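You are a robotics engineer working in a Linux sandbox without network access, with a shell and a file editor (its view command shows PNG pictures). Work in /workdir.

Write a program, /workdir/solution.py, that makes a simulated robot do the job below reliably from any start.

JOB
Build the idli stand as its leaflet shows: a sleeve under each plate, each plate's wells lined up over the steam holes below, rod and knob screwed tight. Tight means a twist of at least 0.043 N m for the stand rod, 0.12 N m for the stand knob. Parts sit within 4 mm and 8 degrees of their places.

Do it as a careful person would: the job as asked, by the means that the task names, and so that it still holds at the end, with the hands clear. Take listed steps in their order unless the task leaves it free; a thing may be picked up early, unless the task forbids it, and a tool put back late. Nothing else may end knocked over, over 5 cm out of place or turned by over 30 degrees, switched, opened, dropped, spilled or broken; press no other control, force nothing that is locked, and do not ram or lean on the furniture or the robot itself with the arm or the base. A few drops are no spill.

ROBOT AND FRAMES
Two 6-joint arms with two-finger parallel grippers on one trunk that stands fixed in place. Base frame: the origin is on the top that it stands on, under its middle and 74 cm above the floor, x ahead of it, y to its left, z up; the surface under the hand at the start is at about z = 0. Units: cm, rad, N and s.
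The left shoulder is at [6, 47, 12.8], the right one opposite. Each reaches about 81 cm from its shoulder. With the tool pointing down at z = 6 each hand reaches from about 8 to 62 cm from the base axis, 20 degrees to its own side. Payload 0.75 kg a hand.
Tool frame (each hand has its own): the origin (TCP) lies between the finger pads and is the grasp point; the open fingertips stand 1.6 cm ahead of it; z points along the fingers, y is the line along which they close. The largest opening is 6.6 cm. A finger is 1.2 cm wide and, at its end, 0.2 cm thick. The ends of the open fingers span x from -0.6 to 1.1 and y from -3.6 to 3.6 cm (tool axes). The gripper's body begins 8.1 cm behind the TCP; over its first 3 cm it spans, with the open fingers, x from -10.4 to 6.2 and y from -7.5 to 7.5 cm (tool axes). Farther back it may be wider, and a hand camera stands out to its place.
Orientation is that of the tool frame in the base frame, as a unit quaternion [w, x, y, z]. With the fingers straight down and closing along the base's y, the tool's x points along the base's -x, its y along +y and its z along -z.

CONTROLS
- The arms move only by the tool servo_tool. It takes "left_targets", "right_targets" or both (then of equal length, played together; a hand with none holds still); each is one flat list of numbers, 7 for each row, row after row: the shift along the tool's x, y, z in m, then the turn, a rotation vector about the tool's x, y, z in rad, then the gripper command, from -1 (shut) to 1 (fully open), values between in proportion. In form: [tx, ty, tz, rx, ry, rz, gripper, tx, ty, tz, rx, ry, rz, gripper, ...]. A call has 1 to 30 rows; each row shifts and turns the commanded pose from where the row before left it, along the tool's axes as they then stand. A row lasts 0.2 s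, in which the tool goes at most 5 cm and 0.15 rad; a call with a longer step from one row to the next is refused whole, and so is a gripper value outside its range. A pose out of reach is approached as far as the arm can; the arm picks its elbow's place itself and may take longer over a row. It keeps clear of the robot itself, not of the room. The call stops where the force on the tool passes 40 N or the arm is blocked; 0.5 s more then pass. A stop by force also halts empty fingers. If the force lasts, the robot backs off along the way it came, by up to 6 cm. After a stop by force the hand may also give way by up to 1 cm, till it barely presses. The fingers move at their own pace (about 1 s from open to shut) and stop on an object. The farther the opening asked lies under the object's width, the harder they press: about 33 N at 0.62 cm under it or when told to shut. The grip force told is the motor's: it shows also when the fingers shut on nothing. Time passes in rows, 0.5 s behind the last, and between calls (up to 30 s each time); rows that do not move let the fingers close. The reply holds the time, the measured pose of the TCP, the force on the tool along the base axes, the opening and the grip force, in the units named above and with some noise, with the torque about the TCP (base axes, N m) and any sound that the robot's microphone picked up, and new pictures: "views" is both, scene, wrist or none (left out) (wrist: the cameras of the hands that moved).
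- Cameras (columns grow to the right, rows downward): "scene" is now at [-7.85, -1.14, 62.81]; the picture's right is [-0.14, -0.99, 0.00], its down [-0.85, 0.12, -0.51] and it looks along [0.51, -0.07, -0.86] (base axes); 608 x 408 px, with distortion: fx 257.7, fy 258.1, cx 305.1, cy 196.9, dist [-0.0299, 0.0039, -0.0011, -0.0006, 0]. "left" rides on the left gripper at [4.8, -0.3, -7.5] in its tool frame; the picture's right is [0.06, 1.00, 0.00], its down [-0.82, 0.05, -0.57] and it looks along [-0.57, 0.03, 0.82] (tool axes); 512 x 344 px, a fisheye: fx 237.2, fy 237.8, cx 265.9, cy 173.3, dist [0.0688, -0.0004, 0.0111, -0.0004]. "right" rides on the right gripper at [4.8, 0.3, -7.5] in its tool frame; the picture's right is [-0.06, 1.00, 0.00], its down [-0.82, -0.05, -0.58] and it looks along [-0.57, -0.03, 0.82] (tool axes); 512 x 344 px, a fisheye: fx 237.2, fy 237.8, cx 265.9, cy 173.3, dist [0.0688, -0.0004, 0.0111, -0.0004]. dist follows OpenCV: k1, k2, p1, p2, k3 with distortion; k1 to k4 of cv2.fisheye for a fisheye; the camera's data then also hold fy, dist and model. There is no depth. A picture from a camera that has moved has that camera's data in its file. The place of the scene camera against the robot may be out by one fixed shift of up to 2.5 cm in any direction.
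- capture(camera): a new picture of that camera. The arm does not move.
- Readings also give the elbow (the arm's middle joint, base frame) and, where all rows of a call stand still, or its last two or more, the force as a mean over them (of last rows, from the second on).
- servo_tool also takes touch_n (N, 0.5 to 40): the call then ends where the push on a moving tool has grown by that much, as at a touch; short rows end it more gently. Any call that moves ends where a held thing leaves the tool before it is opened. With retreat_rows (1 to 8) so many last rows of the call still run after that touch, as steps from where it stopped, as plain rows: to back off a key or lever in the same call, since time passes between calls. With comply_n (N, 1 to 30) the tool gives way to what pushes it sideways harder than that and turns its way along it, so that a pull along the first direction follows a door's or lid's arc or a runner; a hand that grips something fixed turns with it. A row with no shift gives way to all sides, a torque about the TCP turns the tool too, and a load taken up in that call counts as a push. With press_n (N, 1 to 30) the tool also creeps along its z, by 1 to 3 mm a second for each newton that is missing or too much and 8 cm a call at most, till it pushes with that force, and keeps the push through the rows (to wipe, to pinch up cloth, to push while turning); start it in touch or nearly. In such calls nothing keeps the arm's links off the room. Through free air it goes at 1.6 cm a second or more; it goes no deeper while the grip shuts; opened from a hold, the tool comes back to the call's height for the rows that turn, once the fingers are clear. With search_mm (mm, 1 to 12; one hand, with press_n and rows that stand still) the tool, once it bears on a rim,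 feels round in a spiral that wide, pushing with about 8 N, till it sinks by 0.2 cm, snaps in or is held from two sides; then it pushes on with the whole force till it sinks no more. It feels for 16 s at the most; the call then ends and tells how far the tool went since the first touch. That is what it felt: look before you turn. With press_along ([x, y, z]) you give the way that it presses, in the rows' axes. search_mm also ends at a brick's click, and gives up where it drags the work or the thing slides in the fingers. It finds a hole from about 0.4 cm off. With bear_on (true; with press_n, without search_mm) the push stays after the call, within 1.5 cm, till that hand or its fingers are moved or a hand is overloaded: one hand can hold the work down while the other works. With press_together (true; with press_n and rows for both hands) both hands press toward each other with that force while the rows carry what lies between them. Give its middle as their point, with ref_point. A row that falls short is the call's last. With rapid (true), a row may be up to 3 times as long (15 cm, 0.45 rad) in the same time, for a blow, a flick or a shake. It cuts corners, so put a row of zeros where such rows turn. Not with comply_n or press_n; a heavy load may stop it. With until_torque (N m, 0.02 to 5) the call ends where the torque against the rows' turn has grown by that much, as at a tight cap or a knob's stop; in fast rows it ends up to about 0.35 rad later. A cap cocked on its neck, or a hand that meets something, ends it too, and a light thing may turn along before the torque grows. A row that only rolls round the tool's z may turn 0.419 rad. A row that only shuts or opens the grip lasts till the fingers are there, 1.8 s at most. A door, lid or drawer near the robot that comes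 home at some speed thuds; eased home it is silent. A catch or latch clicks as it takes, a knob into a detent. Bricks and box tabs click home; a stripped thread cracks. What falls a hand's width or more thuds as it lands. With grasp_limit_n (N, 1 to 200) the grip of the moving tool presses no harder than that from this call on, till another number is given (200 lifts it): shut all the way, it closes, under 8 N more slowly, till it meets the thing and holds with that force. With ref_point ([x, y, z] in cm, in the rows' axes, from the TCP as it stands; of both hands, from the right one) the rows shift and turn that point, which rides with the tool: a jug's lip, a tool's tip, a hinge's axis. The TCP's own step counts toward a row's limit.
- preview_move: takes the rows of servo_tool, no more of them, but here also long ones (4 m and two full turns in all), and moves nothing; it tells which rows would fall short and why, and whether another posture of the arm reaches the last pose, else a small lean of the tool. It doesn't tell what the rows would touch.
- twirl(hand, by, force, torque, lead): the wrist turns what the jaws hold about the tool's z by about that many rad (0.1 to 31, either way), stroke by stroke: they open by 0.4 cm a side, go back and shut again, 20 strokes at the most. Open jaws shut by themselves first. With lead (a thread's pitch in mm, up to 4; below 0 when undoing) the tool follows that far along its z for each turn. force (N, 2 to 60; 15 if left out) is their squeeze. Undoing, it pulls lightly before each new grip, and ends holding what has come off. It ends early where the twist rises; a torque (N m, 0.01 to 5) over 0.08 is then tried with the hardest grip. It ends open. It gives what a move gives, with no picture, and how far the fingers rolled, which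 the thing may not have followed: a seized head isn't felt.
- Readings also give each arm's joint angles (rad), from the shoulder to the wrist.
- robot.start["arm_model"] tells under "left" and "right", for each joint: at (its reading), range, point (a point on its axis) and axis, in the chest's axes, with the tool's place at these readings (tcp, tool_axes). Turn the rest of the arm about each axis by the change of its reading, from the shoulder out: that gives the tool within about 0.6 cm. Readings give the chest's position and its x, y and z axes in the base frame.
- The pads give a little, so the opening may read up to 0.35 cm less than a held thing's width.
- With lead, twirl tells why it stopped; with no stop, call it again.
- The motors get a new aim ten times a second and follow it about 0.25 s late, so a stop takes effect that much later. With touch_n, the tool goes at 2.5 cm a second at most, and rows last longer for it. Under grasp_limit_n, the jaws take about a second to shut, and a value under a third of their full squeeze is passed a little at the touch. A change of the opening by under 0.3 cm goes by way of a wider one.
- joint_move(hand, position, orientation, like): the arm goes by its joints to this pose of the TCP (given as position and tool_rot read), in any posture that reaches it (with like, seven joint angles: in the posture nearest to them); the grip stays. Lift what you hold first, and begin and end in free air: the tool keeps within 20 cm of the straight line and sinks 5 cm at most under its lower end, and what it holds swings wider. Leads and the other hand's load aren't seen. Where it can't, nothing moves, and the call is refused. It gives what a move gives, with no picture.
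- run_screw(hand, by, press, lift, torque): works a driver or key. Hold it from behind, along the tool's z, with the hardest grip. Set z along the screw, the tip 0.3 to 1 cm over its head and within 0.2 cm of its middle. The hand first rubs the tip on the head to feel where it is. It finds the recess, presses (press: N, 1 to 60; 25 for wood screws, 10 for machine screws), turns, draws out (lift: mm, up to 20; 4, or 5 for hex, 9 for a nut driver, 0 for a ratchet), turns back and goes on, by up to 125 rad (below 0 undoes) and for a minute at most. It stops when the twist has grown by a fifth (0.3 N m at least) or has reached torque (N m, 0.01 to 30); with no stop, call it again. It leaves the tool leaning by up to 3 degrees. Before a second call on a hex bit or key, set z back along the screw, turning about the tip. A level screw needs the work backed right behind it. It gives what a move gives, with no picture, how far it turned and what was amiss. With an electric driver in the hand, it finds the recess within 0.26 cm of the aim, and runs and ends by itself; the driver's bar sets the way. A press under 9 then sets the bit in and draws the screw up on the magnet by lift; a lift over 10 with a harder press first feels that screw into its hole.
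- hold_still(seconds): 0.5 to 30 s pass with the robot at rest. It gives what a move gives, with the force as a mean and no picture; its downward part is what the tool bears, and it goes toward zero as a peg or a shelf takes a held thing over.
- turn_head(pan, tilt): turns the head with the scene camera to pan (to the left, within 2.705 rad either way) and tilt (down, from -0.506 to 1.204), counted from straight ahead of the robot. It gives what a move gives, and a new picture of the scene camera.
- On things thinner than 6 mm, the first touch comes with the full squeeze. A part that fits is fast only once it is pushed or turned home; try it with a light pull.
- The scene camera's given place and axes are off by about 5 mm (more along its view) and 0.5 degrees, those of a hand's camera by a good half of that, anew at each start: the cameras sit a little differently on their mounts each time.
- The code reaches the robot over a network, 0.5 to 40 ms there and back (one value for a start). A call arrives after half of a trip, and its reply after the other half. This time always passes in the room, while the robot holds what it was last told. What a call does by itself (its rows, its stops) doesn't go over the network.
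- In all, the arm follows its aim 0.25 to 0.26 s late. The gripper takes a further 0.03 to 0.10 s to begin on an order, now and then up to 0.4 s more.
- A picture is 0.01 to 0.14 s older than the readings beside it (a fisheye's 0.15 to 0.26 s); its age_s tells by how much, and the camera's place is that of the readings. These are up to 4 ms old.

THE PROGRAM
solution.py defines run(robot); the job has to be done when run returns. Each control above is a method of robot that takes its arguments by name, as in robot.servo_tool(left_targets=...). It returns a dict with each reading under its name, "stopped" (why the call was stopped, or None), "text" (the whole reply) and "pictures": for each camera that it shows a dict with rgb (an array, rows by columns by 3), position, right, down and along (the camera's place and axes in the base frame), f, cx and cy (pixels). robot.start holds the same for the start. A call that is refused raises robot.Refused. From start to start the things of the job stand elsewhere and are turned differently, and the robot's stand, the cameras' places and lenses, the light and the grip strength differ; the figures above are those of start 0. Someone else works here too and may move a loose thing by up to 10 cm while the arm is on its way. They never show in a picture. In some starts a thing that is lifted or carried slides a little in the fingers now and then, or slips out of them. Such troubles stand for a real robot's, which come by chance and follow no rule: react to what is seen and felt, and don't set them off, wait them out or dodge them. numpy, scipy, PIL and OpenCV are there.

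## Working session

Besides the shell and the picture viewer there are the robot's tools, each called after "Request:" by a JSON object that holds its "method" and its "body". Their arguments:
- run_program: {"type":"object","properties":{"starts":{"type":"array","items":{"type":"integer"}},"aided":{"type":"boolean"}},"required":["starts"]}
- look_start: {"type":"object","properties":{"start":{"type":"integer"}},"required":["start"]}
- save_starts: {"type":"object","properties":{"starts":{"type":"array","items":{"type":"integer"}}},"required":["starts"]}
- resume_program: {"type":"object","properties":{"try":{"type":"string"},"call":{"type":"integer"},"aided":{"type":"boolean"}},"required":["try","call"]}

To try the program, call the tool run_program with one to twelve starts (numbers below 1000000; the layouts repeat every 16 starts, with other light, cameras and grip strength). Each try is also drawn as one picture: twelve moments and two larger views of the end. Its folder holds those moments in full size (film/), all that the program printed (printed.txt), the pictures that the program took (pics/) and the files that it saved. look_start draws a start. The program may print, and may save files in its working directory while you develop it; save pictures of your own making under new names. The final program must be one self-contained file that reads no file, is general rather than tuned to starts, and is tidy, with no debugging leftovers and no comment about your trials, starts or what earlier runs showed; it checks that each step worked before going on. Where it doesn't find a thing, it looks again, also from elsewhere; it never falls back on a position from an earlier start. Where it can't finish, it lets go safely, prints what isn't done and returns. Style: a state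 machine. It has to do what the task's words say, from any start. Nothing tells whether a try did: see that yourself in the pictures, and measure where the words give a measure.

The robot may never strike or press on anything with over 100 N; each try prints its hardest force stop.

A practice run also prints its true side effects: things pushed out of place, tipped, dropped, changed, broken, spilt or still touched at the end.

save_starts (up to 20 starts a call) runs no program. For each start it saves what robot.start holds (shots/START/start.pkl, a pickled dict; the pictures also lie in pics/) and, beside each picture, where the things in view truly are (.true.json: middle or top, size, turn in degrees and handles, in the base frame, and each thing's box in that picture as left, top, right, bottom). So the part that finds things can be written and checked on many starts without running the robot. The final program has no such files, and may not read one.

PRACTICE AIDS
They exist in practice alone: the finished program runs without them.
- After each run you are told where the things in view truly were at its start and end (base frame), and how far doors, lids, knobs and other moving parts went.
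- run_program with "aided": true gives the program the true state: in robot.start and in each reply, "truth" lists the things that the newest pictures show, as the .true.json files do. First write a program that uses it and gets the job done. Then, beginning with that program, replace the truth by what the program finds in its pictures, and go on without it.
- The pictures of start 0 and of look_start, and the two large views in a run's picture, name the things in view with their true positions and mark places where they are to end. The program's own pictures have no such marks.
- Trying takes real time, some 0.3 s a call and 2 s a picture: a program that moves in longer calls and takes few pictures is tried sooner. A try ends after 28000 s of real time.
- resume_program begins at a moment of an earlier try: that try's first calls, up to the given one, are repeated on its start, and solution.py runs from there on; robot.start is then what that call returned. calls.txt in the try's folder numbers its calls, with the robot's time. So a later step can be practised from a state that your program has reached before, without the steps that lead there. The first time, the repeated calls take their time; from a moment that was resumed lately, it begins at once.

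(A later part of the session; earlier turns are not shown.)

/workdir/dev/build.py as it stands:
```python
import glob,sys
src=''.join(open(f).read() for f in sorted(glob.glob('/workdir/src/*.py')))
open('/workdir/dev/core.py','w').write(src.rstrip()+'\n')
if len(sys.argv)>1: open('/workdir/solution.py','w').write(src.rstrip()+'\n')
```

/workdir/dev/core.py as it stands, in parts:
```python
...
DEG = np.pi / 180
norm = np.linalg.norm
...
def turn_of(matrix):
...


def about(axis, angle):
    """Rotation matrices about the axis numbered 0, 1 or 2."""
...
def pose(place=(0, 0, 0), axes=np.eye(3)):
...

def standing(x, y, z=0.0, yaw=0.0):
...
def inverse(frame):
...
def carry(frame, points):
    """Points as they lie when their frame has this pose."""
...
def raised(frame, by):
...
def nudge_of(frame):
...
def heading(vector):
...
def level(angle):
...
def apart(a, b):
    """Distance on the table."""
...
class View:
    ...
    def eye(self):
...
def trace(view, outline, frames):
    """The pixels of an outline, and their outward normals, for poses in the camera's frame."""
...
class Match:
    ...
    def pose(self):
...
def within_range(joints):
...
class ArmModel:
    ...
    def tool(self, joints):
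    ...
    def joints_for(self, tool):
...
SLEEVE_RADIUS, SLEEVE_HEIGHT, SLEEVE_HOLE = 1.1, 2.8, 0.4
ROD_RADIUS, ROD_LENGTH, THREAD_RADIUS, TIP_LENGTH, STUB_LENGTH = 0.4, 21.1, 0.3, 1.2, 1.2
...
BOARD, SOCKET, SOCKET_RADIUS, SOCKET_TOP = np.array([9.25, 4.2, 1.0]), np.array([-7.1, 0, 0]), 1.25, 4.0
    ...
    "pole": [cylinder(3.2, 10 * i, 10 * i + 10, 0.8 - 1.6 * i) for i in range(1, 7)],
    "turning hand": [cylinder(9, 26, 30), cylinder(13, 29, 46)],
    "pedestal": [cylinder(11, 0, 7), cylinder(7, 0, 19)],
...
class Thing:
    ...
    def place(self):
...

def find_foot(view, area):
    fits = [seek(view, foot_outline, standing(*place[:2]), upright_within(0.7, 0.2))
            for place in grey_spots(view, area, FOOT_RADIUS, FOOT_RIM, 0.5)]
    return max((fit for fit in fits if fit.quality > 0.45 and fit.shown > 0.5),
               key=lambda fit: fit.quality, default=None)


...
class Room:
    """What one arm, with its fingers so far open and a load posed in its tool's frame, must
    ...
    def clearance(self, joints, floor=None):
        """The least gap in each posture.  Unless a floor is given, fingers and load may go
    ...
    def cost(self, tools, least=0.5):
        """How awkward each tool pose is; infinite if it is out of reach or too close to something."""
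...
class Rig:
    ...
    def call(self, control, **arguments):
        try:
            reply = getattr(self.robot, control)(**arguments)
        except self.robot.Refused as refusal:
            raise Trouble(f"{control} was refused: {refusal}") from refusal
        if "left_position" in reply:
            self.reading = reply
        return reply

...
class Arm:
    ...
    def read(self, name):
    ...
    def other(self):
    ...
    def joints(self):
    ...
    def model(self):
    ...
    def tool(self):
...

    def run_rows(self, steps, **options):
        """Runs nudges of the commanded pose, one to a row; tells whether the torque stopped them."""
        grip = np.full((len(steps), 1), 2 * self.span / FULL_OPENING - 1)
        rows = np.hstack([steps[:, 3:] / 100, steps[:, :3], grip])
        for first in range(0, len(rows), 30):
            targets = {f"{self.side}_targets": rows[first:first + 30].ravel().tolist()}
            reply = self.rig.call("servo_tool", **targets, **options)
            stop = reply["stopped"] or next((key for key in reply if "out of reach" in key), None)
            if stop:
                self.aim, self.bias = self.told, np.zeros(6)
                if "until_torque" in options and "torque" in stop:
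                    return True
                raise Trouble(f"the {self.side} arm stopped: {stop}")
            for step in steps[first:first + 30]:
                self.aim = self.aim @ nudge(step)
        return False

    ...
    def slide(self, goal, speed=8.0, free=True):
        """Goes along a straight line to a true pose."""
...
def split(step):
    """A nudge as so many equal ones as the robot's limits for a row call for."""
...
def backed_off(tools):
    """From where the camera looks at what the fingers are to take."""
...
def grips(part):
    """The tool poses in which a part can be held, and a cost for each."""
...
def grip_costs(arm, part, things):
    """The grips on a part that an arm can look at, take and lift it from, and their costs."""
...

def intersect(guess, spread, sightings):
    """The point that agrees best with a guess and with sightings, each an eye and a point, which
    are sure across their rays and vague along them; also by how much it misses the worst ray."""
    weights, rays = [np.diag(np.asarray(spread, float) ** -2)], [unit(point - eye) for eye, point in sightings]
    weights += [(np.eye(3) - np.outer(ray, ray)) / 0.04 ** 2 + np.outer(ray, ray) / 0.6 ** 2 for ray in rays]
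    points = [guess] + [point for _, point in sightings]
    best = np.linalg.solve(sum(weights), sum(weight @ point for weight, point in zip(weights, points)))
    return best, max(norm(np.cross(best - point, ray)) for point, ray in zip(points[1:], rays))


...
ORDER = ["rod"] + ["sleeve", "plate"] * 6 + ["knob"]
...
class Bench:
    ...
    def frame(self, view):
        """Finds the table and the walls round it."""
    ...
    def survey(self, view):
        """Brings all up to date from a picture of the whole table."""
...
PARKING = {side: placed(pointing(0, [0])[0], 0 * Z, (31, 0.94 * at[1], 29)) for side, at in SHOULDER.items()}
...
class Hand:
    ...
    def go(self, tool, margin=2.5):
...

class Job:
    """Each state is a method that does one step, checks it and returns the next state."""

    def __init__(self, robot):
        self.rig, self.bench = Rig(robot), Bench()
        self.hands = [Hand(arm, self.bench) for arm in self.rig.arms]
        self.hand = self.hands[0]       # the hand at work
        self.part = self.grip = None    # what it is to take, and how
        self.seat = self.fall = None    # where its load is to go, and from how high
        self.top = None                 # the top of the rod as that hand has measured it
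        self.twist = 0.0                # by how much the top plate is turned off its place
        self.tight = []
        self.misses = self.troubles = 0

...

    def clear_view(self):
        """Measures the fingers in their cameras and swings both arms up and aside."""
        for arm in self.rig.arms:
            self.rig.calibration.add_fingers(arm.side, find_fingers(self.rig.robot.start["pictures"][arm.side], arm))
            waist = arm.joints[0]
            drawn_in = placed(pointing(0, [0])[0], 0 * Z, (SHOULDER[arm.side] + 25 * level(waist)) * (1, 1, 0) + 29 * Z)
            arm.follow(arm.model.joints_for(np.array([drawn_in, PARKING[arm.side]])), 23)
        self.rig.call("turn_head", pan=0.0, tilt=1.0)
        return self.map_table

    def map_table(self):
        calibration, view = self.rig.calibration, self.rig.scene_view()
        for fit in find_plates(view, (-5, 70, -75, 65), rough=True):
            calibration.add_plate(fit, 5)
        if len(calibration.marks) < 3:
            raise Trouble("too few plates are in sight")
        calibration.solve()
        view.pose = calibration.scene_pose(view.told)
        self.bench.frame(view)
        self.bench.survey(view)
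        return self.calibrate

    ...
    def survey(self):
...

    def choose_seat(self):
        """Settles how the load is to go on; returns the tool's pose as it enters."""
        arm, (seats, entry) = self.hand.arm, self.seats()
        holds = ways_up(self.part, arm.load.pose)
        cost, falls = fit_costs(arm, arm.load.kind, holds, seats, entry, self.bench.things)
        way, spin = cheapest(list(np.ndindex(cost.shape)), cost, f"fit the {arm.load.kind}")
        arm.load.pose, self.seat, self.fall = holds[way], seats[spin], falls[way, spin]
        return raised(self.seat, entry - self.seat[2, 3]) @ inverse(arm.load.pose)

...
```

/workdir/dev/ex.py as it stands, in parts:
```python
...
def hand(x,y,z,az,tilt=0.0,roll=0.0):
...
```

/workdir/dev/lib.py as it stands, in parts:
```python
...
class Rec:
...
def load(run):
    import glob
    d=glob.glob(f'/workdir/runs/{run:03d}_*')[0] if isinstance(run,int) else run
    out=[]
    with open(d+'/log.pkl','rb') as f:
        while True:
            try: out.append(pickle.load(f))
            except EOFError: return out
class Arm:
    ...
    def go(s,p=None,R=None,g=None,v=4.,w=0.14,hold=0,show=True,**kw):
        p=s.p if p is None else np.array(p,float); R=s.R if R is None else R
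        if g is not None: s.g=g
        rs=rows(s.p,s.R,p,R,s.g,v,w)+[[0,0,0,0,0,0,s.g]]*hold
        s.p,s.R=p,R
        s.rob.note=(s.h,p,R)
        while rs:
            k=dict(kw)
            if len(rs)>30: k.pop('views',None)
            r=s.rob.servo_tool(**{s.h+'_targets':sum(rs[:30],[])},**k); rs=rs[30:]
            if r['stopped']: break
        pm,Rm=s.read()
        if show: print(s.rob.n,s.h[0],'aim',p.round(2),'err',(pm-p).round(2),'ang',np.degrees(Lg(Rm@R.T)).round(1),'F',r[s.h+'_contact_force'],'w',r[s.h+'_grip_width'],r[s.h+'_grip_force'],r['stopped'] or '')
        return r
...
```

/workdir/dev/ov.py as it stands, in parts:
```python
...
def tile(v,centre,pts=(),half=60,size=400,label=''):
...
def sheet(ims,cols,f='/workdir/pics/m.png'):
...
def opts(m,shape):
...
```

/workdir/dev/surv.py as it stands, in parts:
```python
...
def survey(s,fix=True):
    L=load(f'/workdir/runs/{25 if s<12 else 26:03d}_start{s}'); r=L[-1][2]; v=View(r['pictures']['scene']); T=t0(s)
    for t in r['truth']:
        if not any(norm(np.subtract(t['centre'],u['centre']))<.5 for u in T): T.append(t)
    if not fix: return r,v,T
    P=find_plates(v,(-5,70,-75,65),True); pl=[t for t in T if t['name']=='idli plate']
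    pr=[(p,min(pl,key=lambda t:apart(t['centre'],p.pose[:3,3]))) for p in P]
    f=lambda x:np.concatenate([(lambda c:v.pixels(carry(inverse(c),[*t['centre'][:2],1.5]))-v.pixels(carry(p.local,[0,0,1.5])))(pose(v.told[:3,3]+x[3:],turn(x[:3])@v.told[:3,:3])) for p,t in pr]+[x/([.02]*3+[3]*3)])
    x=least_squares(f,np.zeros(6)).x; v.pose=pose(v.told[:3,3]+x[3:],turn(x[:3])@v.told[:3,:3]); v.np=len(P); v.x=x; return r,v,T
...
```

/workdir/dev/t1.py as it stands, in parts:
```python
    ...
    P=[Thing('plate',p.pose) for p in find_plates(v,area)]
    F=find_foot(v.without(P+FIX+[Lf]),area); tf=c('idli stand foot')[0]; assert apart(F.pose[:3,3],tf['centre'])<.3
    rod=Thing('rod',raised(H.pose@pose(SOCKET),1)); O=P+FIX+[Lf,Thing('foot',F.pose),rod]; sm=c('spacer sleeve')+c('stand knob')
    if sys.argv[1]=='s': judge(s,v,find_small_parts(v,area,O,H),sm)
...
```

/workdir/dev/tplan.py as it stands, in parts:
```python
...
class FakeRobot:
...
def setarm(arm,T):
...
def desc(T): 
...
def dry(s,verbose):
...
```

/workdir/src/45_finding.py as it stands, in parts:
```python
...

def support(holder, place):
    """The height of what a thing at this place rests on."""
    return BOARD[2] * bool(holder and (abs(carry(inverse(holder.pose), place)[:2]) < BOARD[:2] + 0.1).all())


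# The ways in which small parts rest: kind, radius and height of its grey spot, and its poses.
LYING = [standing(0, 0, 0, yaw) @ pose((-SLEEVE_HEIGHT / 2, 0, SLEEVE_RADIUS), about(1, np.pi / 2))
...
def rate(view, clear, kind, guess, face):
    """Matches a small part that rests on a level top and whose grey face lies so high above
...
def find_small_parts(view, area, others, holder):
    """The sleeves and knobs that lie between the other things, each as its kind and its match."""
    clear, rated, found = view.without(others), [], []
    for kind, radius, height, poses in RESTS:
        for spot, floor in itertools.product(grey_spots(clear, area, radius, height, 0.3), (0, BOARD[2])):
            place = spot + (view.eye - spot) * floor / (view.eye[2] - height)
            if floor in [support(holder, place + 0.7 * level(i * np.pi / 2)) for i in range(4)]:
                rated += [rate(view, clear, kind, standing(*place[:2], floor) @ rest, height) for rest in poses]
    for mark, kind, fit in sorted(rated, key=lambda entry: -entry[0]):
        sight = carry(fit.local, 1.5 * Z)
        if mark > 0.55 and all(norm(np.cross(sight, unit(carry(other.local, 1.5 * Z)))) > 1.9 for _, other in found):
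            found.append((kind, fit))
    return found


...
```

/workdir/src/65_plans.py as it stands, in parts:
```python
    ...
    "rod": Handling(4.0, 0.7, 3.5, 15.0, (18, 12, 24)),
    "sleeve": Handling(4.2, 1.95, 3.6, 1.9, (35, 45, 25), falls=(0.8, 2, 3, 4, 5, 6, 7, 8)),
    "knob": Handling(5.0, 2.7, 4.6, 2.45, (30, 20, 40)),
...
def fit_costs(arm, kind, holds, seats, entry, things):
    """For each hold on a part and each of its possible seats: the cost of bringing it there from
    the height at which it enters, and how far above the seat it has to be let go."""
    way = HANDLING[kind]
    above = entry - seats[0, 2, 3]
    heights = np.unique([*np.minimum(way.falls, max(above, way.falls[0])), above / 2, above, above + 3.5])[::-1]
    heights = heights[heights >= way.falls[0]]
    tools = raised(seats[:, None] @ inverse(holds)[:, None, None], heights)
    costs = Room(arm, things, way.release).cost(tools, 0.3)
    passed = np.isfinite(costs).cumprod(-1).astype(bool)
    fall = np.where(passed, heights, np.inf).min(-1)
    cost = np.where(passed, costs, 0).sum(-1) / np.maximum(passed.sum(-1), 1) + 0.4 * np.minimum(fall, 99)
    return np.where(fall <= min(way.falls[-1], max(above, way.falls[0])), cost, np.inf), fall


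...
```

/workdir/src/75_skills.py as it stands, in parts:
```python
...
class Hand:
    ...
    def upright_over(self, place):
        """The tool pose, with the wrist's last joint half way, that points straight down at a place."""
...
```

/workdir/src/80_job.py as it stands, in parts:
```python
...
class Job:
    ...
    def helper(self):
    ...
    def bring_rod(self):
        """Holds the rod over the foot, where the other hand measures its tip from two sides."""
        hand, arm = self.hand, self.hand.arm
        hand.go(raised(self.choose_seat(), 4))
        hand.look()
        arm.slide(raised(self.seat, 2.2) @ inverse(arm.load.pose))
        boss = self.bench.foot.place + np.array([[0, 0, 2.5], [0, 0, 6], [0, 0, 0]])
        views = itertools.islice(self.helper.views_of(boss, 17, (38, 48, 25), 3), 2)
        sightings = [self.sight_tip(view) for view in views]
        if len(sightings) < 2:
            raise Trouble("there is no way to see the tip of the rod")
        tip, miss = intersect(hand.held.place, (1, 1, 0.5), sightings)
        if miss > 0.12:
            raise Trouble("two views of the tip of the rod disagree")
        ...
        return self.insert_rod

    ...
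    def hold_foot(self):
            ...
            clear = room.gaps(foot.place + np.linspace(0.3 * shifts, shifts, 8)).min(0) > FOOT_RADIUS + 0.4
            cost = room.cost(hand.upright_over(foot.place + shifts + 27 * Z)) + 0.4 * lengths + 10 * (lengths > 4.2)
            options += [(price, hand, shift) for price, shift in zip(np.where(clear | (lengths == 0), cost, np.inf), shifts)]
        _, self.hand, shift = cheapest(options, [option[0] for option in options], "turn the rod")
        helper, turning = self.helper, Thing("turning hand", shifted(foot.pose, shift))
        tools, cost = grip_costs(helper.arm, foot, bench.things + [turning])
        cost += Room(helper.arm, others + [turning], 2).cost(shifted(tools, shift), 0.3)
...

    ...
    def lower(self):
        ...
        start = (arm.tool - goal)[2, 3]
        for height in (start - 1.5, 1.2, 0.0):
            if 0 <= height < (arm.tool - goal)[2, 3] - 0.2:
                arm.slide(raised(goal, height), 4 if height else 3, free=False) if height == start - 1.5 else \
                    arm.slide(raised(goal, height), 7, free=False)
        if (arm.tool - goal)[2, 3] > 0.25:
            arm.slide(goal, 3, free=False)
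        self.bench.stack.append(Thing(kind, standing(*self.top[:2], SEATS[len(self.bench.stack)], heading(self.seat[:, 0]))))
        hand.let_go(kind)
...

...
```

```bash
cd /workdir && cat > /tmp/d2.py <<'E'
import sys; sys.argv=['x','q']
exec(open('/workdir/dev/tplan.py').read())
op=Job.plan
def pl(self):
    try: return op(self)
    except Trouble:
        b=self.bench
        for p in b.loose:
            if p.kind==ORDER[len(b.stack)]:
                print(p.kind,p.place,b.foot.place,b.holder.place,[(len(grip_costs(h.arm,p,b.things)[0]),[desc(t) for t in grip_costs(h.arm,p,b.things)[0][:0]]) for h in self.hands])
        raise
Job.plan=pl
dry(9,False); dry(14,True)
E
OMP_NUM_THREADS=1 python3 /tmp/d2.py
```

```text
plate [22.4  31.83 -0.03] [ 26.44 -13.95   0.  ] [ 38.65 -12.45  -0.01] [(80, []), (0, [])]
plate [47.83 23.01  0.03] [ 26.44 -13.95   0.  ] [ 38.65 -12.45  -0.01] [(86, []), (0, [])]
   8 plate TROUBLE no plate can be taken and fitted []
L9 13 rR sR8 pR sR5 pR sR2 pR sL 6s
   0 rR az60 t18>az75 t18 f0.0 1 1 obs23 2
   1 sR az120 t35>az105 t35 f8.0 1 1 2 [[6,2,-2,0],[-6,0,-2,0]] 1 chk118 1
   2 pL az-90 t30>az-47 t30 f0.0 1 2 1 [[-6,0,1,-40],[-12,-6,-2,-20]] 2 chk42 1
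   3 sR az165 t35>az105 t35 f5.0 1 1 2 [[6,2,-2,0],[-6,0,-2,0]] 1 chk161 1
   4 pR az90 t30>az48 t30 f0.0 1 2 1 [[-8,6,-2,0],[-2,12,-2,-40]] 2 chk191 1
   5 sR az90 t35>az105 t35 f2.0 1 1 2 [[6,2,-2,0],[-6,0,-2,0]] 1 chk177 1
   6 pL az-90 t30>az-112 t30 f0.0 1 1 1 [[6,2,1,40],[14,0,-2,20]] 2 chk30 1
   7 sL az-90 t35>az-75 t35 f0.8 1 1 2 [[6,2,-2,0],[-6,-2,-2,0]] 1 chk41 1
   8 pL az-150 t30>az-51 t30 f0.0 1 2 1 [[-6,0,1,-40],[-12,-6,-2,-20]] 2 chk20 1
   9 sR az-30 t35>az75 t35 f0.8 1 1 2 [[6,0,-2,0],[-6,4,-2,0]] 1 chk160 1
   10 pR az-60 t30>az55 t30 f0.0 1 3 1 [[-10,4,-2,0],[-4,12,-2,-40]] 2 chk162 1
sleeve [ 43.33 -10.38   0.  ] [ 18.64 -12.91   0.  ] [ 38.65 -12.42  -0.01] [(0, []), (0, [])]
   11 sleeve TROUBLE no sleeve can be taken and fitted []
L14 14 rR sR8 pL sR5 pR sR2 pL sL pL sR pR 6s
```

```bash
cd /workdir && cat > /tmp/d3.py <<'E'
import sys; sys.argv=['x','q']
exec(open('/workdir/dev/tplan.py').read())
for s in range(16):
    r,v,T=survey(s); job=Job(FakeRobot(r)); b=job.bench; b.frame(v); b.survey(v)
    for h in job.hands: setarm(h.arm,PARKING[h.arm.side])
    b.loose=[p for p in b.loose if p.kind!='rod']
    for p in b.loose:
        n=[len(grip_costs(h.arm,p,b.things)[0]) for h in job.hands]; t=min(T,key=lambda t:norm(t['centre']-p.middle)); e=norm(t['centre']-p.middle)
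        if sum(n)<14 or e>.5: print(s,p.kind,p.middle,t['centre'],n,'in holder',carry(inverse(b.holder.pose),t['centre']),'leaflet',b.leaflet.place[:2])
E
OMP_NUM_THREADS=1 python3 /tmp/d3.py
```

```text
2 sleeve [ 44.35 -15.17   1.13] [44.2, -15.2, 1.0] [0, 6] in holder [11.65  1.76  1.  ] leaflet [53.99 -1.77]
9 sleeve [42.9  -6.82  1.42] [42.2, -6.7, 2.4] [0, 0] in holder [-5.74  3.56  2.41] leaflet [ 46.46 -11.34]
14 sleeve [ 43.33 -10.38   1.4 ] [42.6, -10.3, 2.4] [0, 0] in holder [-2.11  3.95  2.41] leaflet [ 47.96 -13.09]
14 knob [  9.39 -32.64   1.59] [9.4, -32.6, 1.6] [0, 9] in holder [ 20.13 -29.28   1.61] leaflet [ 47.96 -13.09]
```

```bash
cd /workdir && python3 - <<'E'
p='/workdir/src/45_finding.py'; s=open(p).read()
old=s[s.index("def support("):s.index("# The ways in which")]
new='''def may_rest(holder, place, floor, doubt):
    """Whether a small part at this place can rest on the table (floor 0) or else on the board."""
    beyond = (abs(carry(inverse(holder.pose), place)[:2]) - BOARD[:2]).max() if holder else np.inf
    return beyond < doubt if floor else beyond > SLEEVE_RADIUS - doubt


'''
s=s.replace(old,new)
s=s.replace('''            if floor in [support(holder, place + 0.7 * level(i * np.pi / 2)) for i in range(4)]:
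                rated += [rate(view, clear, kind, standing(*place[:2], floor) @ rest, height) for rest in poses]
''','''            for rest in poses if may_rest(holder, place, floor, 0.9) else ():
                mark, _, fit = rate(view, clear, kind, standing(*place[:2], floor) @ rest, height)
                rated.append((mark - 0.2 * (not may_rest(holder, carry(fit.pose, 1.4 * Z), floor, 0.35)), kind, fit))
''')
open(p,'w').write(s)
p='/workdir/src/65_plans.py'; s=open(p).read()
s=s.replace("falls=(0.8, 2, 3, 4, 5, 6, 7, 8)","falls=(0.8, 1.6, 2.4, 3.2, 4, 4.8, 5.6, 6.4, 7.2, 8)").replace("+ 0.4 * np.minimum(fall, 99)","+ 0.6 * np.minimum(fall, 99)")
open(p,'w').write(s)
E
python3 dev/build.py; OMP_NUM_THREADS=1 python3 /tmp/d3.py; OMP_NUM_THREADS=1 python3 dev/tplan.py q 0 14 5 11
```

```text
2 sleeve [ 44.35 -15.17   1.13] [44.2, -15.2, 1.0] [0, 6] in holder [11.65  1.76  1.  ] leaflet [53.99 -1.77]
9 sleeve [42.08 -6.67  2.42] [42.2, -6.7, 2.4] [0, 2] in holder [-5.74  3.56  2.41] leaflet [ 46.46 -11.34]
14 knob [  9.39 -32.64   1.59] [9.4, -32.6, 1.6] [0, 9] in holder [ 20.13 -29.28   1.61] leaflet [ 47.96 -13.09]
L0 14 rL sR8 pL sR5 pR sR2 pL sL pL sL pR sR pR kR 7s
L14 14 rR sR8 pL sR5 pR sR2 pL sL pL sR pR sR pR kR 8s
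L5 14 rR sR8 pL sR5 pR sR2 pL sR pL sL pR sR pR kR 7s
L11 14 rL sL8 pR sR5 pL sR2 pR sL pL sR pR sR pL kR 8s
```

```bash
cd /workdir && df -h /workdir | tail -1; du -sh runs; cat > dev/har.py <<'E'
"""dev harness: runs core.Job with logging (trace.txt, log.pkl, job_<call>.pkl)"""
import sys,os,time,pickle,functools,glob,traceback; sys.path.insert(0,'/workdir/dev')
from lib import Rec,load
import core
from core import *
np.set_printoptions(precision=2,suppress=True,linewidth=200)
S=type('S',(),{})(); S.G=np.eye(4); S.f=None; S.job=None; S.stop=None; S.quiet=0; S.dump=True; S.fits=[]
NAMES={'plate':'idli plate','sleeve':'spacer sleeve','foot':'idli stand foot','rod':'stand rod','knob':'stand knob'}
def log(*a):
    if S.f: print(f'{S.rob.n:4d}',*a,file=S.f,flush=True)
def tru(kind,near):
    T=[t for t in getattr(S.rob,'lastt',None) or [] if t['name']==NAMES[kind]] if 'lastt' in S.rob.__dict__ else []
    if not T: return None
    t=dict(min(T,key=lambda t:norm(carry(S.G,t['centre'])-near))); t['c']=carry(S.G,t['centre']); return t
def vs(kind,mid):
    t=tru(kind,mid)
    return '' if t is None else f"| true {t['centre']} err {mid-t['c']} yaw {t['yaw']} tilt {t.get('tilt')}"
def gauge_from(T):
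    pl=[np.array(t['centre'][:2]) for t in T if t['name']=='idli plate']; M=np.array(S.job.rig.calibration.marks)[:,:2]
    A=np.array([min(pl,key=lambda p:apart(p,m)) for m in M])
    x=least_squares(lambda x:(A@about(2,x[2])[:2,:2].T+x[:2]-M).ravel(),np.zeros(3),loss='soft_l1',f_scale=.1).x
    S.G=standing(x[0],x[1],0,x[2]); log('gauge',x)
class Stop(BaseException): pass
def patch(owner,name,after):
    f=getattr(owner,name)
    @functools.wraps(f)
    def g(*a,**k):
        r=f(*a,**k)
        try: after(r,*a,**k)
        except Exception: log('LOGERR',traceback.format_exc()[-300:])
        return r
    setattr(owner,name,g)
def state(name):
    f=getattr(Job,name)
    @functools.wraps(f)
    def g(job):
        if S.dump:
            rb,rd=job.rig.robot,job.rig.reading; job.rig.robot=job.rig.reading=None
            pickle.dump((job,name,S.G),open(f'job_{S.rob.n:04d}_{name}.pkl','wb')); job.rig.robot,job.rig.reading=rb,rd
        log(f'== {name} n={len(job.bench.stack)} {job.hand.arm.side} t={job.rig.reading["time_s"]:.0f} real={time.time()-S.t0:.0f}')
        if S.stop and S.stop(job,name): raise Stop
        try: r=f(job)
        except Trouble as e: log('TROUBLE',e); raise
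        if name=='calibrate' and S.rob.__dict__.get('lastt'): gauge_from(S.T0)
        if name=='map_table': S.T0=S.rob.__dict__.get('lastt')
        if name=='survey':
            b=job.bench; log('  loose',''.join(p.kind[0] if p.upright else p.kind[0].upper() for p in b.loose),'foot',b.foot and b.foot.place[:2],vs('foot',b.foot.middle+.33*Z) if b.foot else '')
        if name=='plan': log('  ',job.hand.arm.side,job.part.kind,job.part.middle,desc(job.grip))
        return r
    setattr(Job,name,g)
def desc(T): return f'az{heading(np.cross(T[:3,1],Z))/DEG:.0f} t{np.arccos(np.clip(-T[2,2],-1,1))/DEG:.0f}'
def on_seek(r,view,shape,guess,slack):
    who=sys._getframe(2).f_code.co_name
    if who in('rate','<listcomp>','find_foot'): return
    d=nudge_of(inverse(guess)@r.pose); log(f'    seek {who} q{r.quality:.2f} s{r.shown:.2f} d{d[3:]} r{(d[:3]/DEG).round(1)}'); S.fits.append((S.rob.n,who,r,shape))
def on_look(r,h):
    if h.arm.load: p=h.held; m=p.middle; log('    held',p.kind,m,'tilt %.1f yaw %.1f w %.2f'%(np.arccos(min(p.pose[2,2],1))/DEG,heading(p.pose[:,0])/DEG+30,h.arm.opening),vs(p.kind,m))
def on_slide(r,a,goal,*x,**k):
    t=a.tool; log('    slide',a.side[0],'z %.1f miss'%goal[2,3],t[:3,3]-goal[:3,3],(turn_of(t[:3,:3]@goal[:3,:3].T)/DEG).round(1),'F',a.read('contact_force'))
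def on_rows(r,a,steps,**k):
    tx=a.rig.reading['text']
    for l in tx.split('\n'):
        if 'sound' in l or 'heard' in l: log('    SOUND',l[:150])
def install():
    for n,f in list(vars(Job).items()):
        if n in STATES: state(n)
    patch(core,'seek',on_seek); patch(Hand,'look',on_look); patch(Arm,'slide',on_slide); patch(Arm,'run_rows',on_rows)
    patch(core,'intersect',lambda r,g,*a:log('    intersect',r[0],'miss %.2f'%r[1],'moved',r[0]-g,vs('rod',r[0]+(ROD_LENGTH/2*Z if r[0][2]<8 else -ROD_LENGTH/2*Z))))
    patch(Hand,'inspect',lambda r,h,p,near:log('    inspect',p.kind,p.middle,vs(p.kind,p.middle)))
    patch(Arm,'roll',lambda r,a,ang,*x,**k:ang>0 and log('    roll %.1f'%ang,k,r,'q6 %.2f'%a.joints[5],'M',a.read('moment'),'F',a.read('contact_force'),a.tool[:3,3],a.opening))
    patch(Calibration,'solve',lambda r,c:log('    solve',len(r),'med %.1f max %.1f'%(np.median(r),r.max())))
    patch(Job,'choose_seat',lambda r,j:log('    seat',desc(r),'fall',j.fall))
    patch(Hand,'let_go',lambda r,h,k:log('    let go'))
import re
STATES=set(re.findall(r'self\.(\w+)',' '.join(l for l in open('/workdir/dev/core.py').read().split('class Job')[1].split('\n') if 'return' in l or 'state =' in l)))|{'clear_view'}
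STATES={n for n in STATES if callable(vars(Job).get(n)) and vars(Job)[n].__code__.co_argcount==1}-{'seats','choose_seat'}
def rundir(run): return glob.glob(f'/workdir/runs/{run:03d}_*')[0] if isinstance(run,int) else '/workdir/runs/'+run
def loadjob(run,call,name='*'):
    return pickle.load(open(sorted(glob.glob(f'{rundir(run)}/job_{call:04d}_{name}.pkl'),key=os.path.getmtime)[0],'rb'))
def begin(robot,resume=None,stop=None):
    install(); S.rob=Rec(robot); S.f=open('trace.txt','w'); S.t0=time.time(); S.stop=stop
    if resume:
        job,name,S.G=loadjob(*resume); job.rig.robot=S.rob; job.rig.reading=robot.start; S.rob.n=resume[1]; open('offset','w').write(str(resume[1]))
        fresh=Job(S.rob)
        for k,v in vars(fresh).items(): vars(job).setdefault(k,v)
        for k,v in vars(fresh.bench).items(): vars(job.bench).setdefault(k,v)
    else: job,name=Job(S.rob),'clear_view'
    S.job=job; return job,name
def main(robot,resume=None,stop=None):
    job,name=begin(robot,resume,stop)
    try: job.run(getattr(job,name))
    except Stop: print('stopped')
    print('calls',S.rob.n,'real %.0f'%(time.time()-S.t0),'stack',len(job.bench.stack),'troubles',job.troubles)
class Replay:
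    Refused=RuntimeError
    def __init__(s,run,call):
        d=rundir(run); s.L=load(d); s.off=int(open(d+'/offset').read()) if os.path.exists(d+'/offset') else 0; s.n=call
        s.start=[e[2] for e in s.L[:call-s.off+1] if 'left_position' in e[2]][-1]
    def __getattr__(s,name):
        if name.startswith('_') or name=='lastt': raise AttributeError(name)
        def call(**k):
            s.n+=1
            if s.n-s.off>=len(s.L): raise Stop
            e=s.L[s.n-s.off]; assert e[0]==name,(s.n,e[0],name)
            if e[2].get('truth'): s.lastt=e[2]['truth']
            return e[2]
        return call
def replay(run,call,name='*'):
    "job at that call, fed with the logged replies"
    job,name,S.G=loadjob(run,call,name); S.rob=job.rig.robot=Replay(run,call); job.rig.reading=S.rob.start; S.job=job; S.dump=False; S.f=sys.stdout; S.t0=time.time(); return job,name
E
cat > dev/go.sh <<'E'
#!/bin/bash
# go.sh "args for har.main"  -> writes the dev solution.py
cd /workdir; python3 dev/build.py
cat > solution.py <<F
import os; os.environ['OMP_NUM_THREADS']='1'
import sys; sys.path.insert(0,'/workdir/dev')
import har
def run(robot): har.main(robot,$1)
F
E
chmod +x dev/go.sh; dev/go.sh "stop=lambda j,n:len(j.bench.stack)>=3 and n=='survey' or j.troubles>=2"; python3 -c "
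import sys; sys.path.insert(0,'dev'); import har; print(har.STATES)"
```

```text
/dev/vda        252G  1.9G   80G   3% /
486M	runs
{'aim', 'recover', 'screw_rod', 'pick', 'lower', 'check', 'search', 'insert_rod', 'hold_foot', 'bring_rod', 'screw_knob', 'choose', 'clear_view', 'finish', 'map_table', 'plan', 'calibrate', 'survey', 'thread'}
```

Request:
{"method": "run_program", "body": {"starts": [0], "aided": true}}

```text
start 0: the program ran to its end; ended at 123 s after 69 calls; force stops 0; side effects: none; picture: runs/027_start0/film.png
truly, at the start (base frame, cm): idli stand foot middle [29.8, 6.6, 0.9], turned -90.0 degrees; spacer sleeve middle [30.9, -3.2, 1.4], turned -56.0 degrees; idli plate middle [29.2, 21.0, 1.2], turned -90.0 degrees; spacer sleeve middle [17.9, 7.9, 1.4], turned -7.0 degrees; idli plate middle [28.7, -20.2, 1.2], turned -68.0 degrees; spacer sleeve middle [41.0, 28.7, 1.4], turned -178.0 degrees; idli plate middle [25.3, 39.4, 1.2], turned -17.0 degrees; spacer sleeve middle [13.3, -8.1, 1.4], turned -135.0 degrees; idli plate middle [26.3, -43.8, 1.2], turned 135.0 degrees; spacer sleeve middle [47.9, -7.0, 1.4], turned 36.0 degrees; idli plate middle [50.0, 39.5, 1.2], turned -3.0 degrees; spacer sleeve middle [13.7, 6.1, 1.4], turned -176.0 degrees; idli plate middle [48.3, -31.2, 1.2], turned 93.0 degrees; stand rod middle [46.0, 14.4, 11.6], turned -91.0 degrees; stand knob middle [13.5, -19.7, 1.6], turned 64.0 degrees; sleeve holder middle [46.1, 7.3, 2.0], turned -91.0 degrees
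truly, at the end (base frame, cm): idli stand foot middle [29.7, 6.6, 0.9], turned -90.0 degrees; spacer sleeve middle [30.9, -3.2, 1.4], turned -56.0 degrees; idli plate middle [29.2, 21.0, 1.2], turned -90.0 degrees; spacer sleeve middle [17.9, 7.9, 1.4], turned -7.0 degrees; idli plate middle [28.7, -20.2, 1.2], turned -68.0 degrees; spacer sleeve middle [41.0, 28.7, 1.4], turned -178.0 degrees; idli plate middle [25.3, 39.4, 1.2], turned -17.0 degrees; spacer sleeve middle [13.3, -8.1, 1.4], turned -135.0 degrees; idli plate middle [26.3, -43.8, 1.2], turned 135.0 degrees; spacer sleeve middle [47.9, -7.0, 1.4], turned 36.0 degrees; idli plate middle [50.0, 39.5, 1.2], turned -3.0 degrees; spacer sleeve middle [13.7, 6.1, 1.4], turned -176.0 degrees; idli plate middle [48.3, -31.2, 1.2], turned 93.0 degrees; stand rod middle [29.7, 6.6, 11.8], turned -105.0 degrees; stand knob middle [13.5, -19.7, 1.6], turned 64.0 degrees
hold_foot: there is no way to hold the foot
hold_foot: there is no way to hold the foot
stopped
calls 69 real 227 stack 1 troubles 2
```

```bash
cd /workdir && cat runs/027_start0/trace.txt
```

```text
   0 == clear_view n=0 left t=0 real=0
   3 == map_table n=0 left t=6 real=10
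   4     solve 8 med 0.3 max 1.0
   4 == calibrate n=0 left t=6 real=13
   6     solve 11 med 0.5 max 1.6
   8     solve 13 med 0.4 max 1.8
  10     solve 15 med 0.7 max 2.0
  12     solve 16 med 0.7 max 1.9
  14     solve 18 med 0.8 max 1.9
  16     solve 19 med 0.8 max 1.9
  19     solve 21 med 0.8 max 1.9
  21     solve 23 med 0.8 max 1.9
  23     solve 23 med 0.8 max 1.9
  25     solve 25 med 0.8 max 1.9
  27     solve 26 med 0.8 max 1.9
  29     solve 27 med 0.8 max 1.9
  30 gauge [-0.28 -0.26  0.01]
  30 == survey n=0 left t=66 real=115
  33   loose pppppprsskssss foot [29.59  6.54] | true [29.8, 6.6, 0.9] err [ 0.11  0.04 -0.01] yaw -90.0 tilt 0
  33 == choose n=0 left t=68 real=120
  33 == plan n=0 left t=68 real=120
  33    left rod [45.75 14.42 11.54] az-45 t18
  33 == pick n=0 left t=68 real=121
  35     seek pinpoint q0.52 s1.00 d[-0.2   0.08 -0.09] r[ 0.  0. -0.]
  38     seek pinpoint q0.84 s1.00 d[ 0.18 -0.12 -0.06] r[-0.1 -0.   0. ]
  38     intersect [45.58 14.4  21.99] miss 0.06 moved [-0.17 -0.02 -0.1 ] | true [46.0, 14.4, 11.6] err [-0.06  0.01 -0.16] yaw -91.0 tilt 1
  41     slide l z 19.3 miss [-0.3  -0.03 -0.23] [0.1 0.3 0. ] F [1.4, -0.8, 1.1]
  42     slide l z 17.5 miss [-0.1  -0.    0.06] [-0.2  0.2 -0.1] F [0.6, -0.7, 0.8]
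  43     slide l z 16.3 miss [-0.07 -0.02  0.14] [-0.2  0.2 -0. ] F [0.1, 0.4, 2.1]
  45     slide l z 23.3 miss [ 0.   -0.11  0.01] [-0.  -0.2  0.2] F [-3.5, 2.5, -3.2]
  46     seek look q0.70 s1.00 d[-0.07 -0.01  0.03] r[-0.4 -1.1  0.1]
  46     held rod [45.68 14.09 18.4 ] tilt 1.5 yaw -60.2 w 0.69 | true [46.0, 14.2, 18.6] err [ 0.04 -0.1  -0.2 ] yaw -91.0 tilt 1
  46 == choose n=0 left t=88 real=153
  46 == bring_rod n=0 left t=88 real=153
  46     seat az-59 t17 fall 0.0
  48     seek look q0.92 s1.00 d[-0.03  0.07  0.02] r[ 0.3  0.  -0. ]
  48     held rod [29.64  6.65 16.44] tilt 0.2 yaw -75.0 w 0.69 | true [29.8, 6.9, 16.7] err [ 0.15 -0.15 -0.26] yaw -105.0 tilt 0
  49     slide l z 18.9 miss [-0.16  0.02 -0.08] [-0.1 -0.2  0.1] F [0.2, -0.7, 0.4]
  51     seek sight_tip q0.56 s0.97 d[-0.11  0.08  0.08] r[0.2 0.  0. ]
  51     seek sight_tip q0.75 s1.00 d[-0.06 -0.07  0.12] r[0.1 0.  0. ]
  55     seek sight_tip q0.71 s0.98 d[-0.04  0.02  0.06] r[-0.1 -0.2 -0. ]
  55     seek sight_tip q0.57 s1.00 d[-0.01 -0.1  -0.01] r[ 0. -0. -0.]
  55     intersect [29.44  6.75  3.09] miss 0.11 moved [-0.03  0.11  0.08] | true [29.7, 6.8, 13.8] err [ 0.05  0.05 -0.16] yaw -105.0 tilt 0
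  55 == insert_rod n=0 left t=104 real=188
  56     slide l z 19.9 miss [ 0.06 -0.01 -0.14] [-0.  0.  0.] F [-1.4, 2.7, -2.7]
  57     slide l z 18.6 miss [-0.05  0.07 -0.27] [0.3 0.3 0.1] F [0.2, -0.5, 0.9]
  58     slide l z 17.7 miss [-0.04  0.01  0.02] [-0.1  0.  -0.1] F [-0.1, -0.2, 1.4]
  59     seek sight_tip q0.71 s0.94 d[-0.05  0.02  0.08] r[-0.  -0.2  0. ]
  59     seek sight_tip q0.79 s1.00 d[-0.11  0.08  0.14] r[ 0. -0. -0.]
  60     slide l z 16.4 miss [-0.02 -0.05  0.2 ] [ 0.1 -0.1 -0.1] F [-1.6, 0.3, 2.5]
  61     seek sight_tip q0.72 s0.92 d[-0.06  0.01  0.04] r[-0.  -0.2  0. ]
  61     seek sight_tip q0.57 s1.00 d[-0.14  0.11  0.15] r[-0.  0. -0.]
  62     slide l z 16.6 miss [ 0.03 -0.03 -0.02] [0.2 0.2 0. ] F [-2.0, 2.7, -2.7]
  64     slide l z 25.2 miss [ 0.02 -0.11  0.39] [-0.4 -0.3  0.2] F [0.2, -0.6, -0.9]
  64     let go
  64 == survey n=1 left t=114 real=210
  67   loose ppppppsskssss foot [29.59  6.54] | true [29.7, 6.6, 0.9] err [ 0.21  0.04 -0.01] yaw -90.0 tilt 0
  67 == choose n=1 left t=121 real=221
  67 == hold_foot n=1 left t=121 real=221
  67 TROUBLE there is no way to hold the foot
  67 == recover n=1 left t=121 real=222
  67 == survey n=1 left t=121 real=222
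  69   loose ppppppsskssss foot [29.59  6.54] | true [29.7, 6.6, 0.9] err [ 0.21  0.04 -0.01] yaw -90.0 tilt 0
  69 == choose n=1 left t=123 real=227
  69 == hold_foot n=1 left t=123 real=227
  69 TROUBLE there is no way to hold the foot
  69 == recover n=1 left t=123 real=227
```

```bash
cd /workdir && cat > /tmp/d4.py <<'E'
from har import *
from ov import tile,sheet,opts
import har
install()
job,name=replay(27,67,'hold_foot'); b=job.bench; a=job.hands[1].arm
tools,c=grips(b.foot); turning=Thing('turning hand',b.foot.pose)
q=a.model.joints_for(tools); ok=within_range(q)
oth=[t for t in b.things if t is not b.foot]
for T,j in zip(tools[ok],q[ok]):
    g=Room(a,oth,2).clearance(j)
    if g>0: print(desc(T),T[:2,3],round(float(g),1),round(float(Room(a,[turning],2).clearance(j)),1),np.isfinite(Room(a,oth,2).cost(np.array([T,raised(T,3),raised(T,7),backed_off(T)]),.3))*1)
S.f=None
job,name=replay(27,33,'pick'); S.f=None
try: job.run(getattr(job,name))
except (Stop,AssertionError): pass
ims=[]
for n,who,r,shape in S.fits:
    c=r.pose[:3,3] if who!='look' else carry(r.pose,[4.9,0,14.5])
    if shape is foot_outline and n!=51: continue
    ims.append(tile(r.view,c+(Z if who=='sight_tip' else -Z if who=='pinpoint' else 0),opts(r,shape),110 if shape is foot_outline else 40,330,f'{n} {who} {r.quality:.2f}'))
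sheet(ims[:10],5)
E
cd dev && OMP_NUM_THREADS=1 PYTHONPATH=. python3 /tmp/d4.py
```

```text
Traceback (most recent call last):
  File "/tmp/d4.py", line 1, in <module>
    from har import *
  File "/workdir/dev/har.py", line 3, in <module>
    from lib import Rec,load
  File "/workdir/dev/lib.py", line 1, in <module>
    import numpy as np, pickle, cv2
ModuleNotFoundError: No module named 'cv2'
```

View /workdir/pics/m.png

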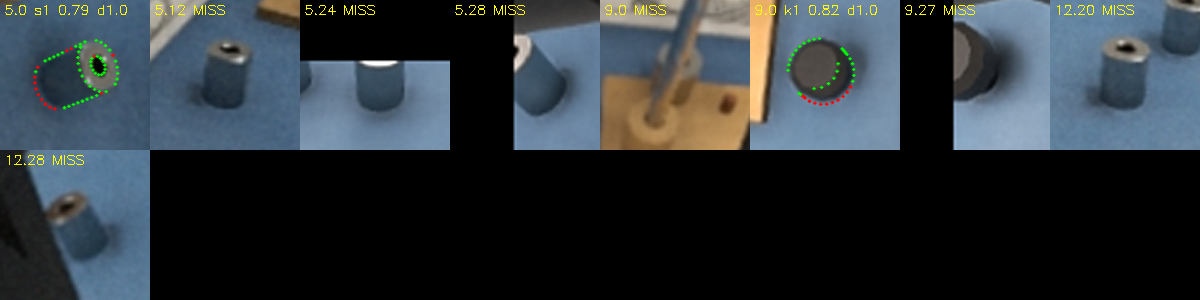

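```bash
cd /workdir && sed -i '1s/^/import sys; sys.path.insert(0,"\/workdir\/dev")\n/' /tmp/d4.py && OMP_NUM_THREADS=1 python3 /tmp/d4.py
```

```text
az15 t35 [27.13 11.73] 0.4 3.0 [1 1 1 1]
az15 t25 [27.37 11.8 ] 0.3 1.7 [0 1 1 1]
az30 t35 [25.87 10.92] 1.5 3.0 [1 1 1 1]
az30 t25 [26.08 11.04] 1.0 1.7 [1 1 1 1]
az45 t35 [24.87  9.81] 1.9 3.0 [1 1 1 1]
az45 t25 [25.04  9.98] 1.0 1.7 [1 1 1 1]
az45 t45 [24.72  9.66] 0.9 2.6 [1 1 1 1]
az60 t35 [24.18  8.48] 1.5 3.0 [1 1 1 1]
az60 t25 [24.3   8.68] 1.0 1.7 [1 1 1 1]
az60 t45 [24.08  8.3 ] 1.0 2.6 [1 1 1 1]
az75 t35 [23.87  7.01] 2.0 3.0 [1 1 1 1]
az75 t25 [23.93  7.24] 1.0 1.7 [1 1 1 1]
az90 t35 [23.94  5.51] 2.1 3.0 [1 1 1 1]
az90 t25 [23.94  5.75] 1.0 1.7 [1 1 1 1]
az90 t45 [23.94  5.3 ] 2.6 2.6 [1 1 1 1]
az105 t35 [24.4   4.09] 2.1 3.0 [1 1 1 1]
az105 t25 [24.34  4.32] 1.0 1.7 [1 1 1 1]
az105 t45 [24.45  3.88] 1.3 2.6 [1 1 1 1]
az120 t35 [25.21  2.83] 1.5 3.0 [1 1 1 1]
az120 t25 [25.09  3.03] 1.0 1.7 [1 1 1 1]
az120 t45 [25.32  2.65] 0.1 2.6 [0 1 1 1]
az135 t35 [26.32  1.82] 1.6 3.0 [1 1 1 1]
az135 t25 [26.15  1.99] 1.0 1.7 [1 1 1 1]
az135 t45 [26.47  1.67] 0.4 2.6 [1 1 1 1]
az150 t35 [27.66  1.13] 0.7 3.0 [1 1 1 1]
az150 t25 [27.45  1.25] 1.0 1.7 [1 1 1 1]
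az165 t35 [29.12  0.82] 0.1 3.0 [0 1 1 1]
az165 t25 [28.89  0.88] 0.4 1.7 [1 1 1 1]
az180 t35 [30.62  0.89] 0.4 3.0 [1 0 0 0]
az180 t25 [30.38  0.89] 0.4 1.7 [1 1 1 0]
az0 t35 [28.56  0.89] 1.7 3.0 [1 1 1 1]
az0 t25 [28.8   0.89] 1.0 1.7 [1 1 1 1]
az0 t45 [28.35  0.89] 1.8 2.6 [1 1 1 1]
az15 t35 [30.06  0.82] 0.2 3.0 [0 1 1 1]
az15 t25 [30.29  0.88] 0.2 1.7 [0 1 1 1]
az15 t45 [29.86  0.76] 0.3 2.6 [0 1 1 1]
az30 t35 [31.52  1.13] 0.2 3.0 [0 1 1 1]
az30 t25 [31.73  1.25] 0.6 1.7 [1 1 1 1]
az45 t35 [32.86  1.82] 0.9 3.0 [1 1 1 1]
az45 t25 [33.03  1.99] 1.0 1.7 [1 1 1 1]
az45 t45 [32.71  1.67] 0.1 2.6 [0 1 1 1]
az60 t35 [33.97  2.83] 1.5 3.0 [1 1 1 1]
az60 t25 [34.09  3.03] 1.0 1.7 [1 1 1 1]
az75 t35 [34.78  4.09] 1.6 3.0 [1 1 1 1]
az75 t25 [34.84  4.32] 1.0 1.7 [1 1 1 1]
az75 t45 [34.73  3.88] 0.2 2.6 [0 1 1 1]
az90 t35 [35.24  5.51] 2.1 3.0 [1 1 1 1]
az90 t25 [35.24  5.75] 1.0 1.7 [1 1 1 1]
az90 t45 [35.24  5.3 ] 1.7 2.6 [1 1 1 1]
az105 t35 [35.31  7.01] 2.1 3.0 [1 1 1 1]
az105 t25 [35.25  7.24] 1.0 1.7 [1 1 1 1]
az105 t45 [35.37  6.81] 2.6 2.6 [1 1 1 1]
az120 t35 [35.    8.48] 2.1 3.0 [1 1 1 1]
az120 t25 [34.88  8.68] 1.0 1.7 [1 1 0 1]
az120 t45 [35.1  8.3] 1.8 2.6 [1 1 1 1]
az-45 t35 [24.87  3.27] 1.6 3.0 [1 1 0 0]
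az-45 t25 [25.04  3.1 ] 1.0 1.7 [1 1 1 0]
az-30 t35 [25.87  2.16] 1.5 3.0 [1 1 1 1]
az-30 t25 [26.08  2.04] 1.0 1.7 [1 1 1 1]
az-15 t35 [27.13  1.35] 2.1 3.0 [1 1 1 1]
az-15 t25 [27.37  1.29] 1.0 1.7 [1 1 1 1]
az-15 t45 [26.93  1.4 ] 1.1 2.6 [1 1 1 1]
hold_foot: there is no way to hold the foot
hold_foot: there is no way to hold the foot
```

View /workdir/pics/m.png

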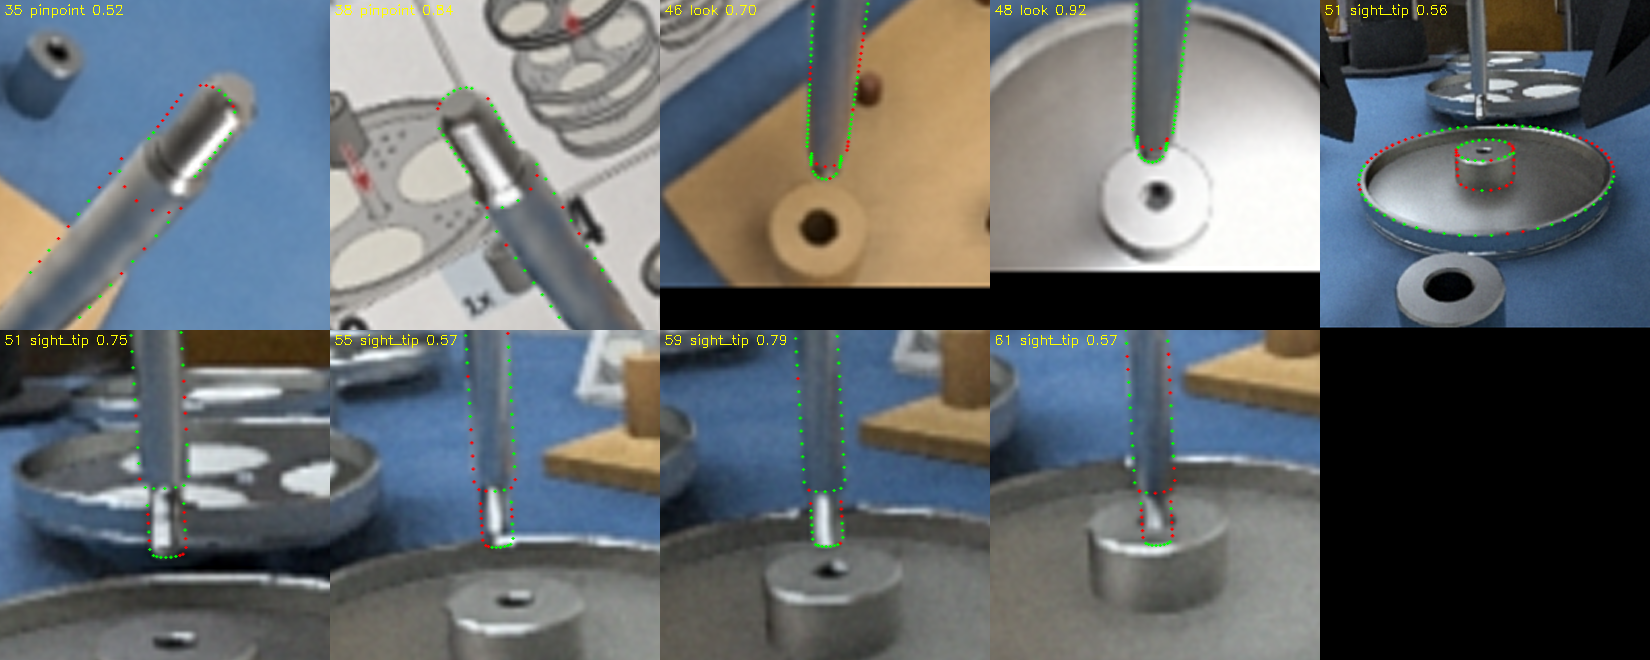

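```bash
cd /workdir && python3 - <<'E'
p='/workdir/src/80_job.py'; s=open(p).read()
s=s.replace("grip_costs(helper.arm, foot, bench.things + [turning])","grip_costs(helper.arm, foot, bench.things)")
s=s.replace('''            cost = room.cost(hand.upright_over(foot.place + shifts + 27 * Z)) + 0.4 * lengths + 10 * (lengths > 4.2)
''','''            farther = norm((foot.place + shifts - SHOULDER[hand.arm.other.side])[:, :2], axis=1)
            cost = (room.cost(hand.upright_over(foot.place + shifts + 27 * Z)) + np.clip(farther - 59, 0, 6)
                    + 0.4 * lengths + 10 * (lengths > 4.2))
''')
s=s.replace('''        for height in (start - 1.5, 1.2, 0.0):
            if 0 <= height < (arm.tool - goal)[2, 3] - 0.2:
                arm.slide(raised(goal, height), 4 if height else 3, free=False) if height == start - 1.5 else \\
                    arm.slide(raised(goal, height), 7, free=False)
        if (arm.tool - goal)[2, 3] > 0.25:
            arm.slide(goal, 3, free=False)
''','''        for height, speed in ((start - 1.5, 3), (1.2, 7), (0, 4), (0, 3)):
            if 0 <= height < (arm.tool - goal)[2, 3] - 0.25:
                arm.slide(raised(goal, height), speed, free=False)
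''')
open(p,'w').write(s)
p='/workdir/src/75_skills.py'; s=open(p).read()
s=s.replace("if miss > 0.12:","if miss > 0.15:")
open(p,'w').write(s)
E
dev/go.sh "resume=(27,67,'hold_foot'),stop=lambda j,n:len(j.bench.stack)>=5 and n=='survey' or j.troubles>=3"
```

```text
(no output)
```

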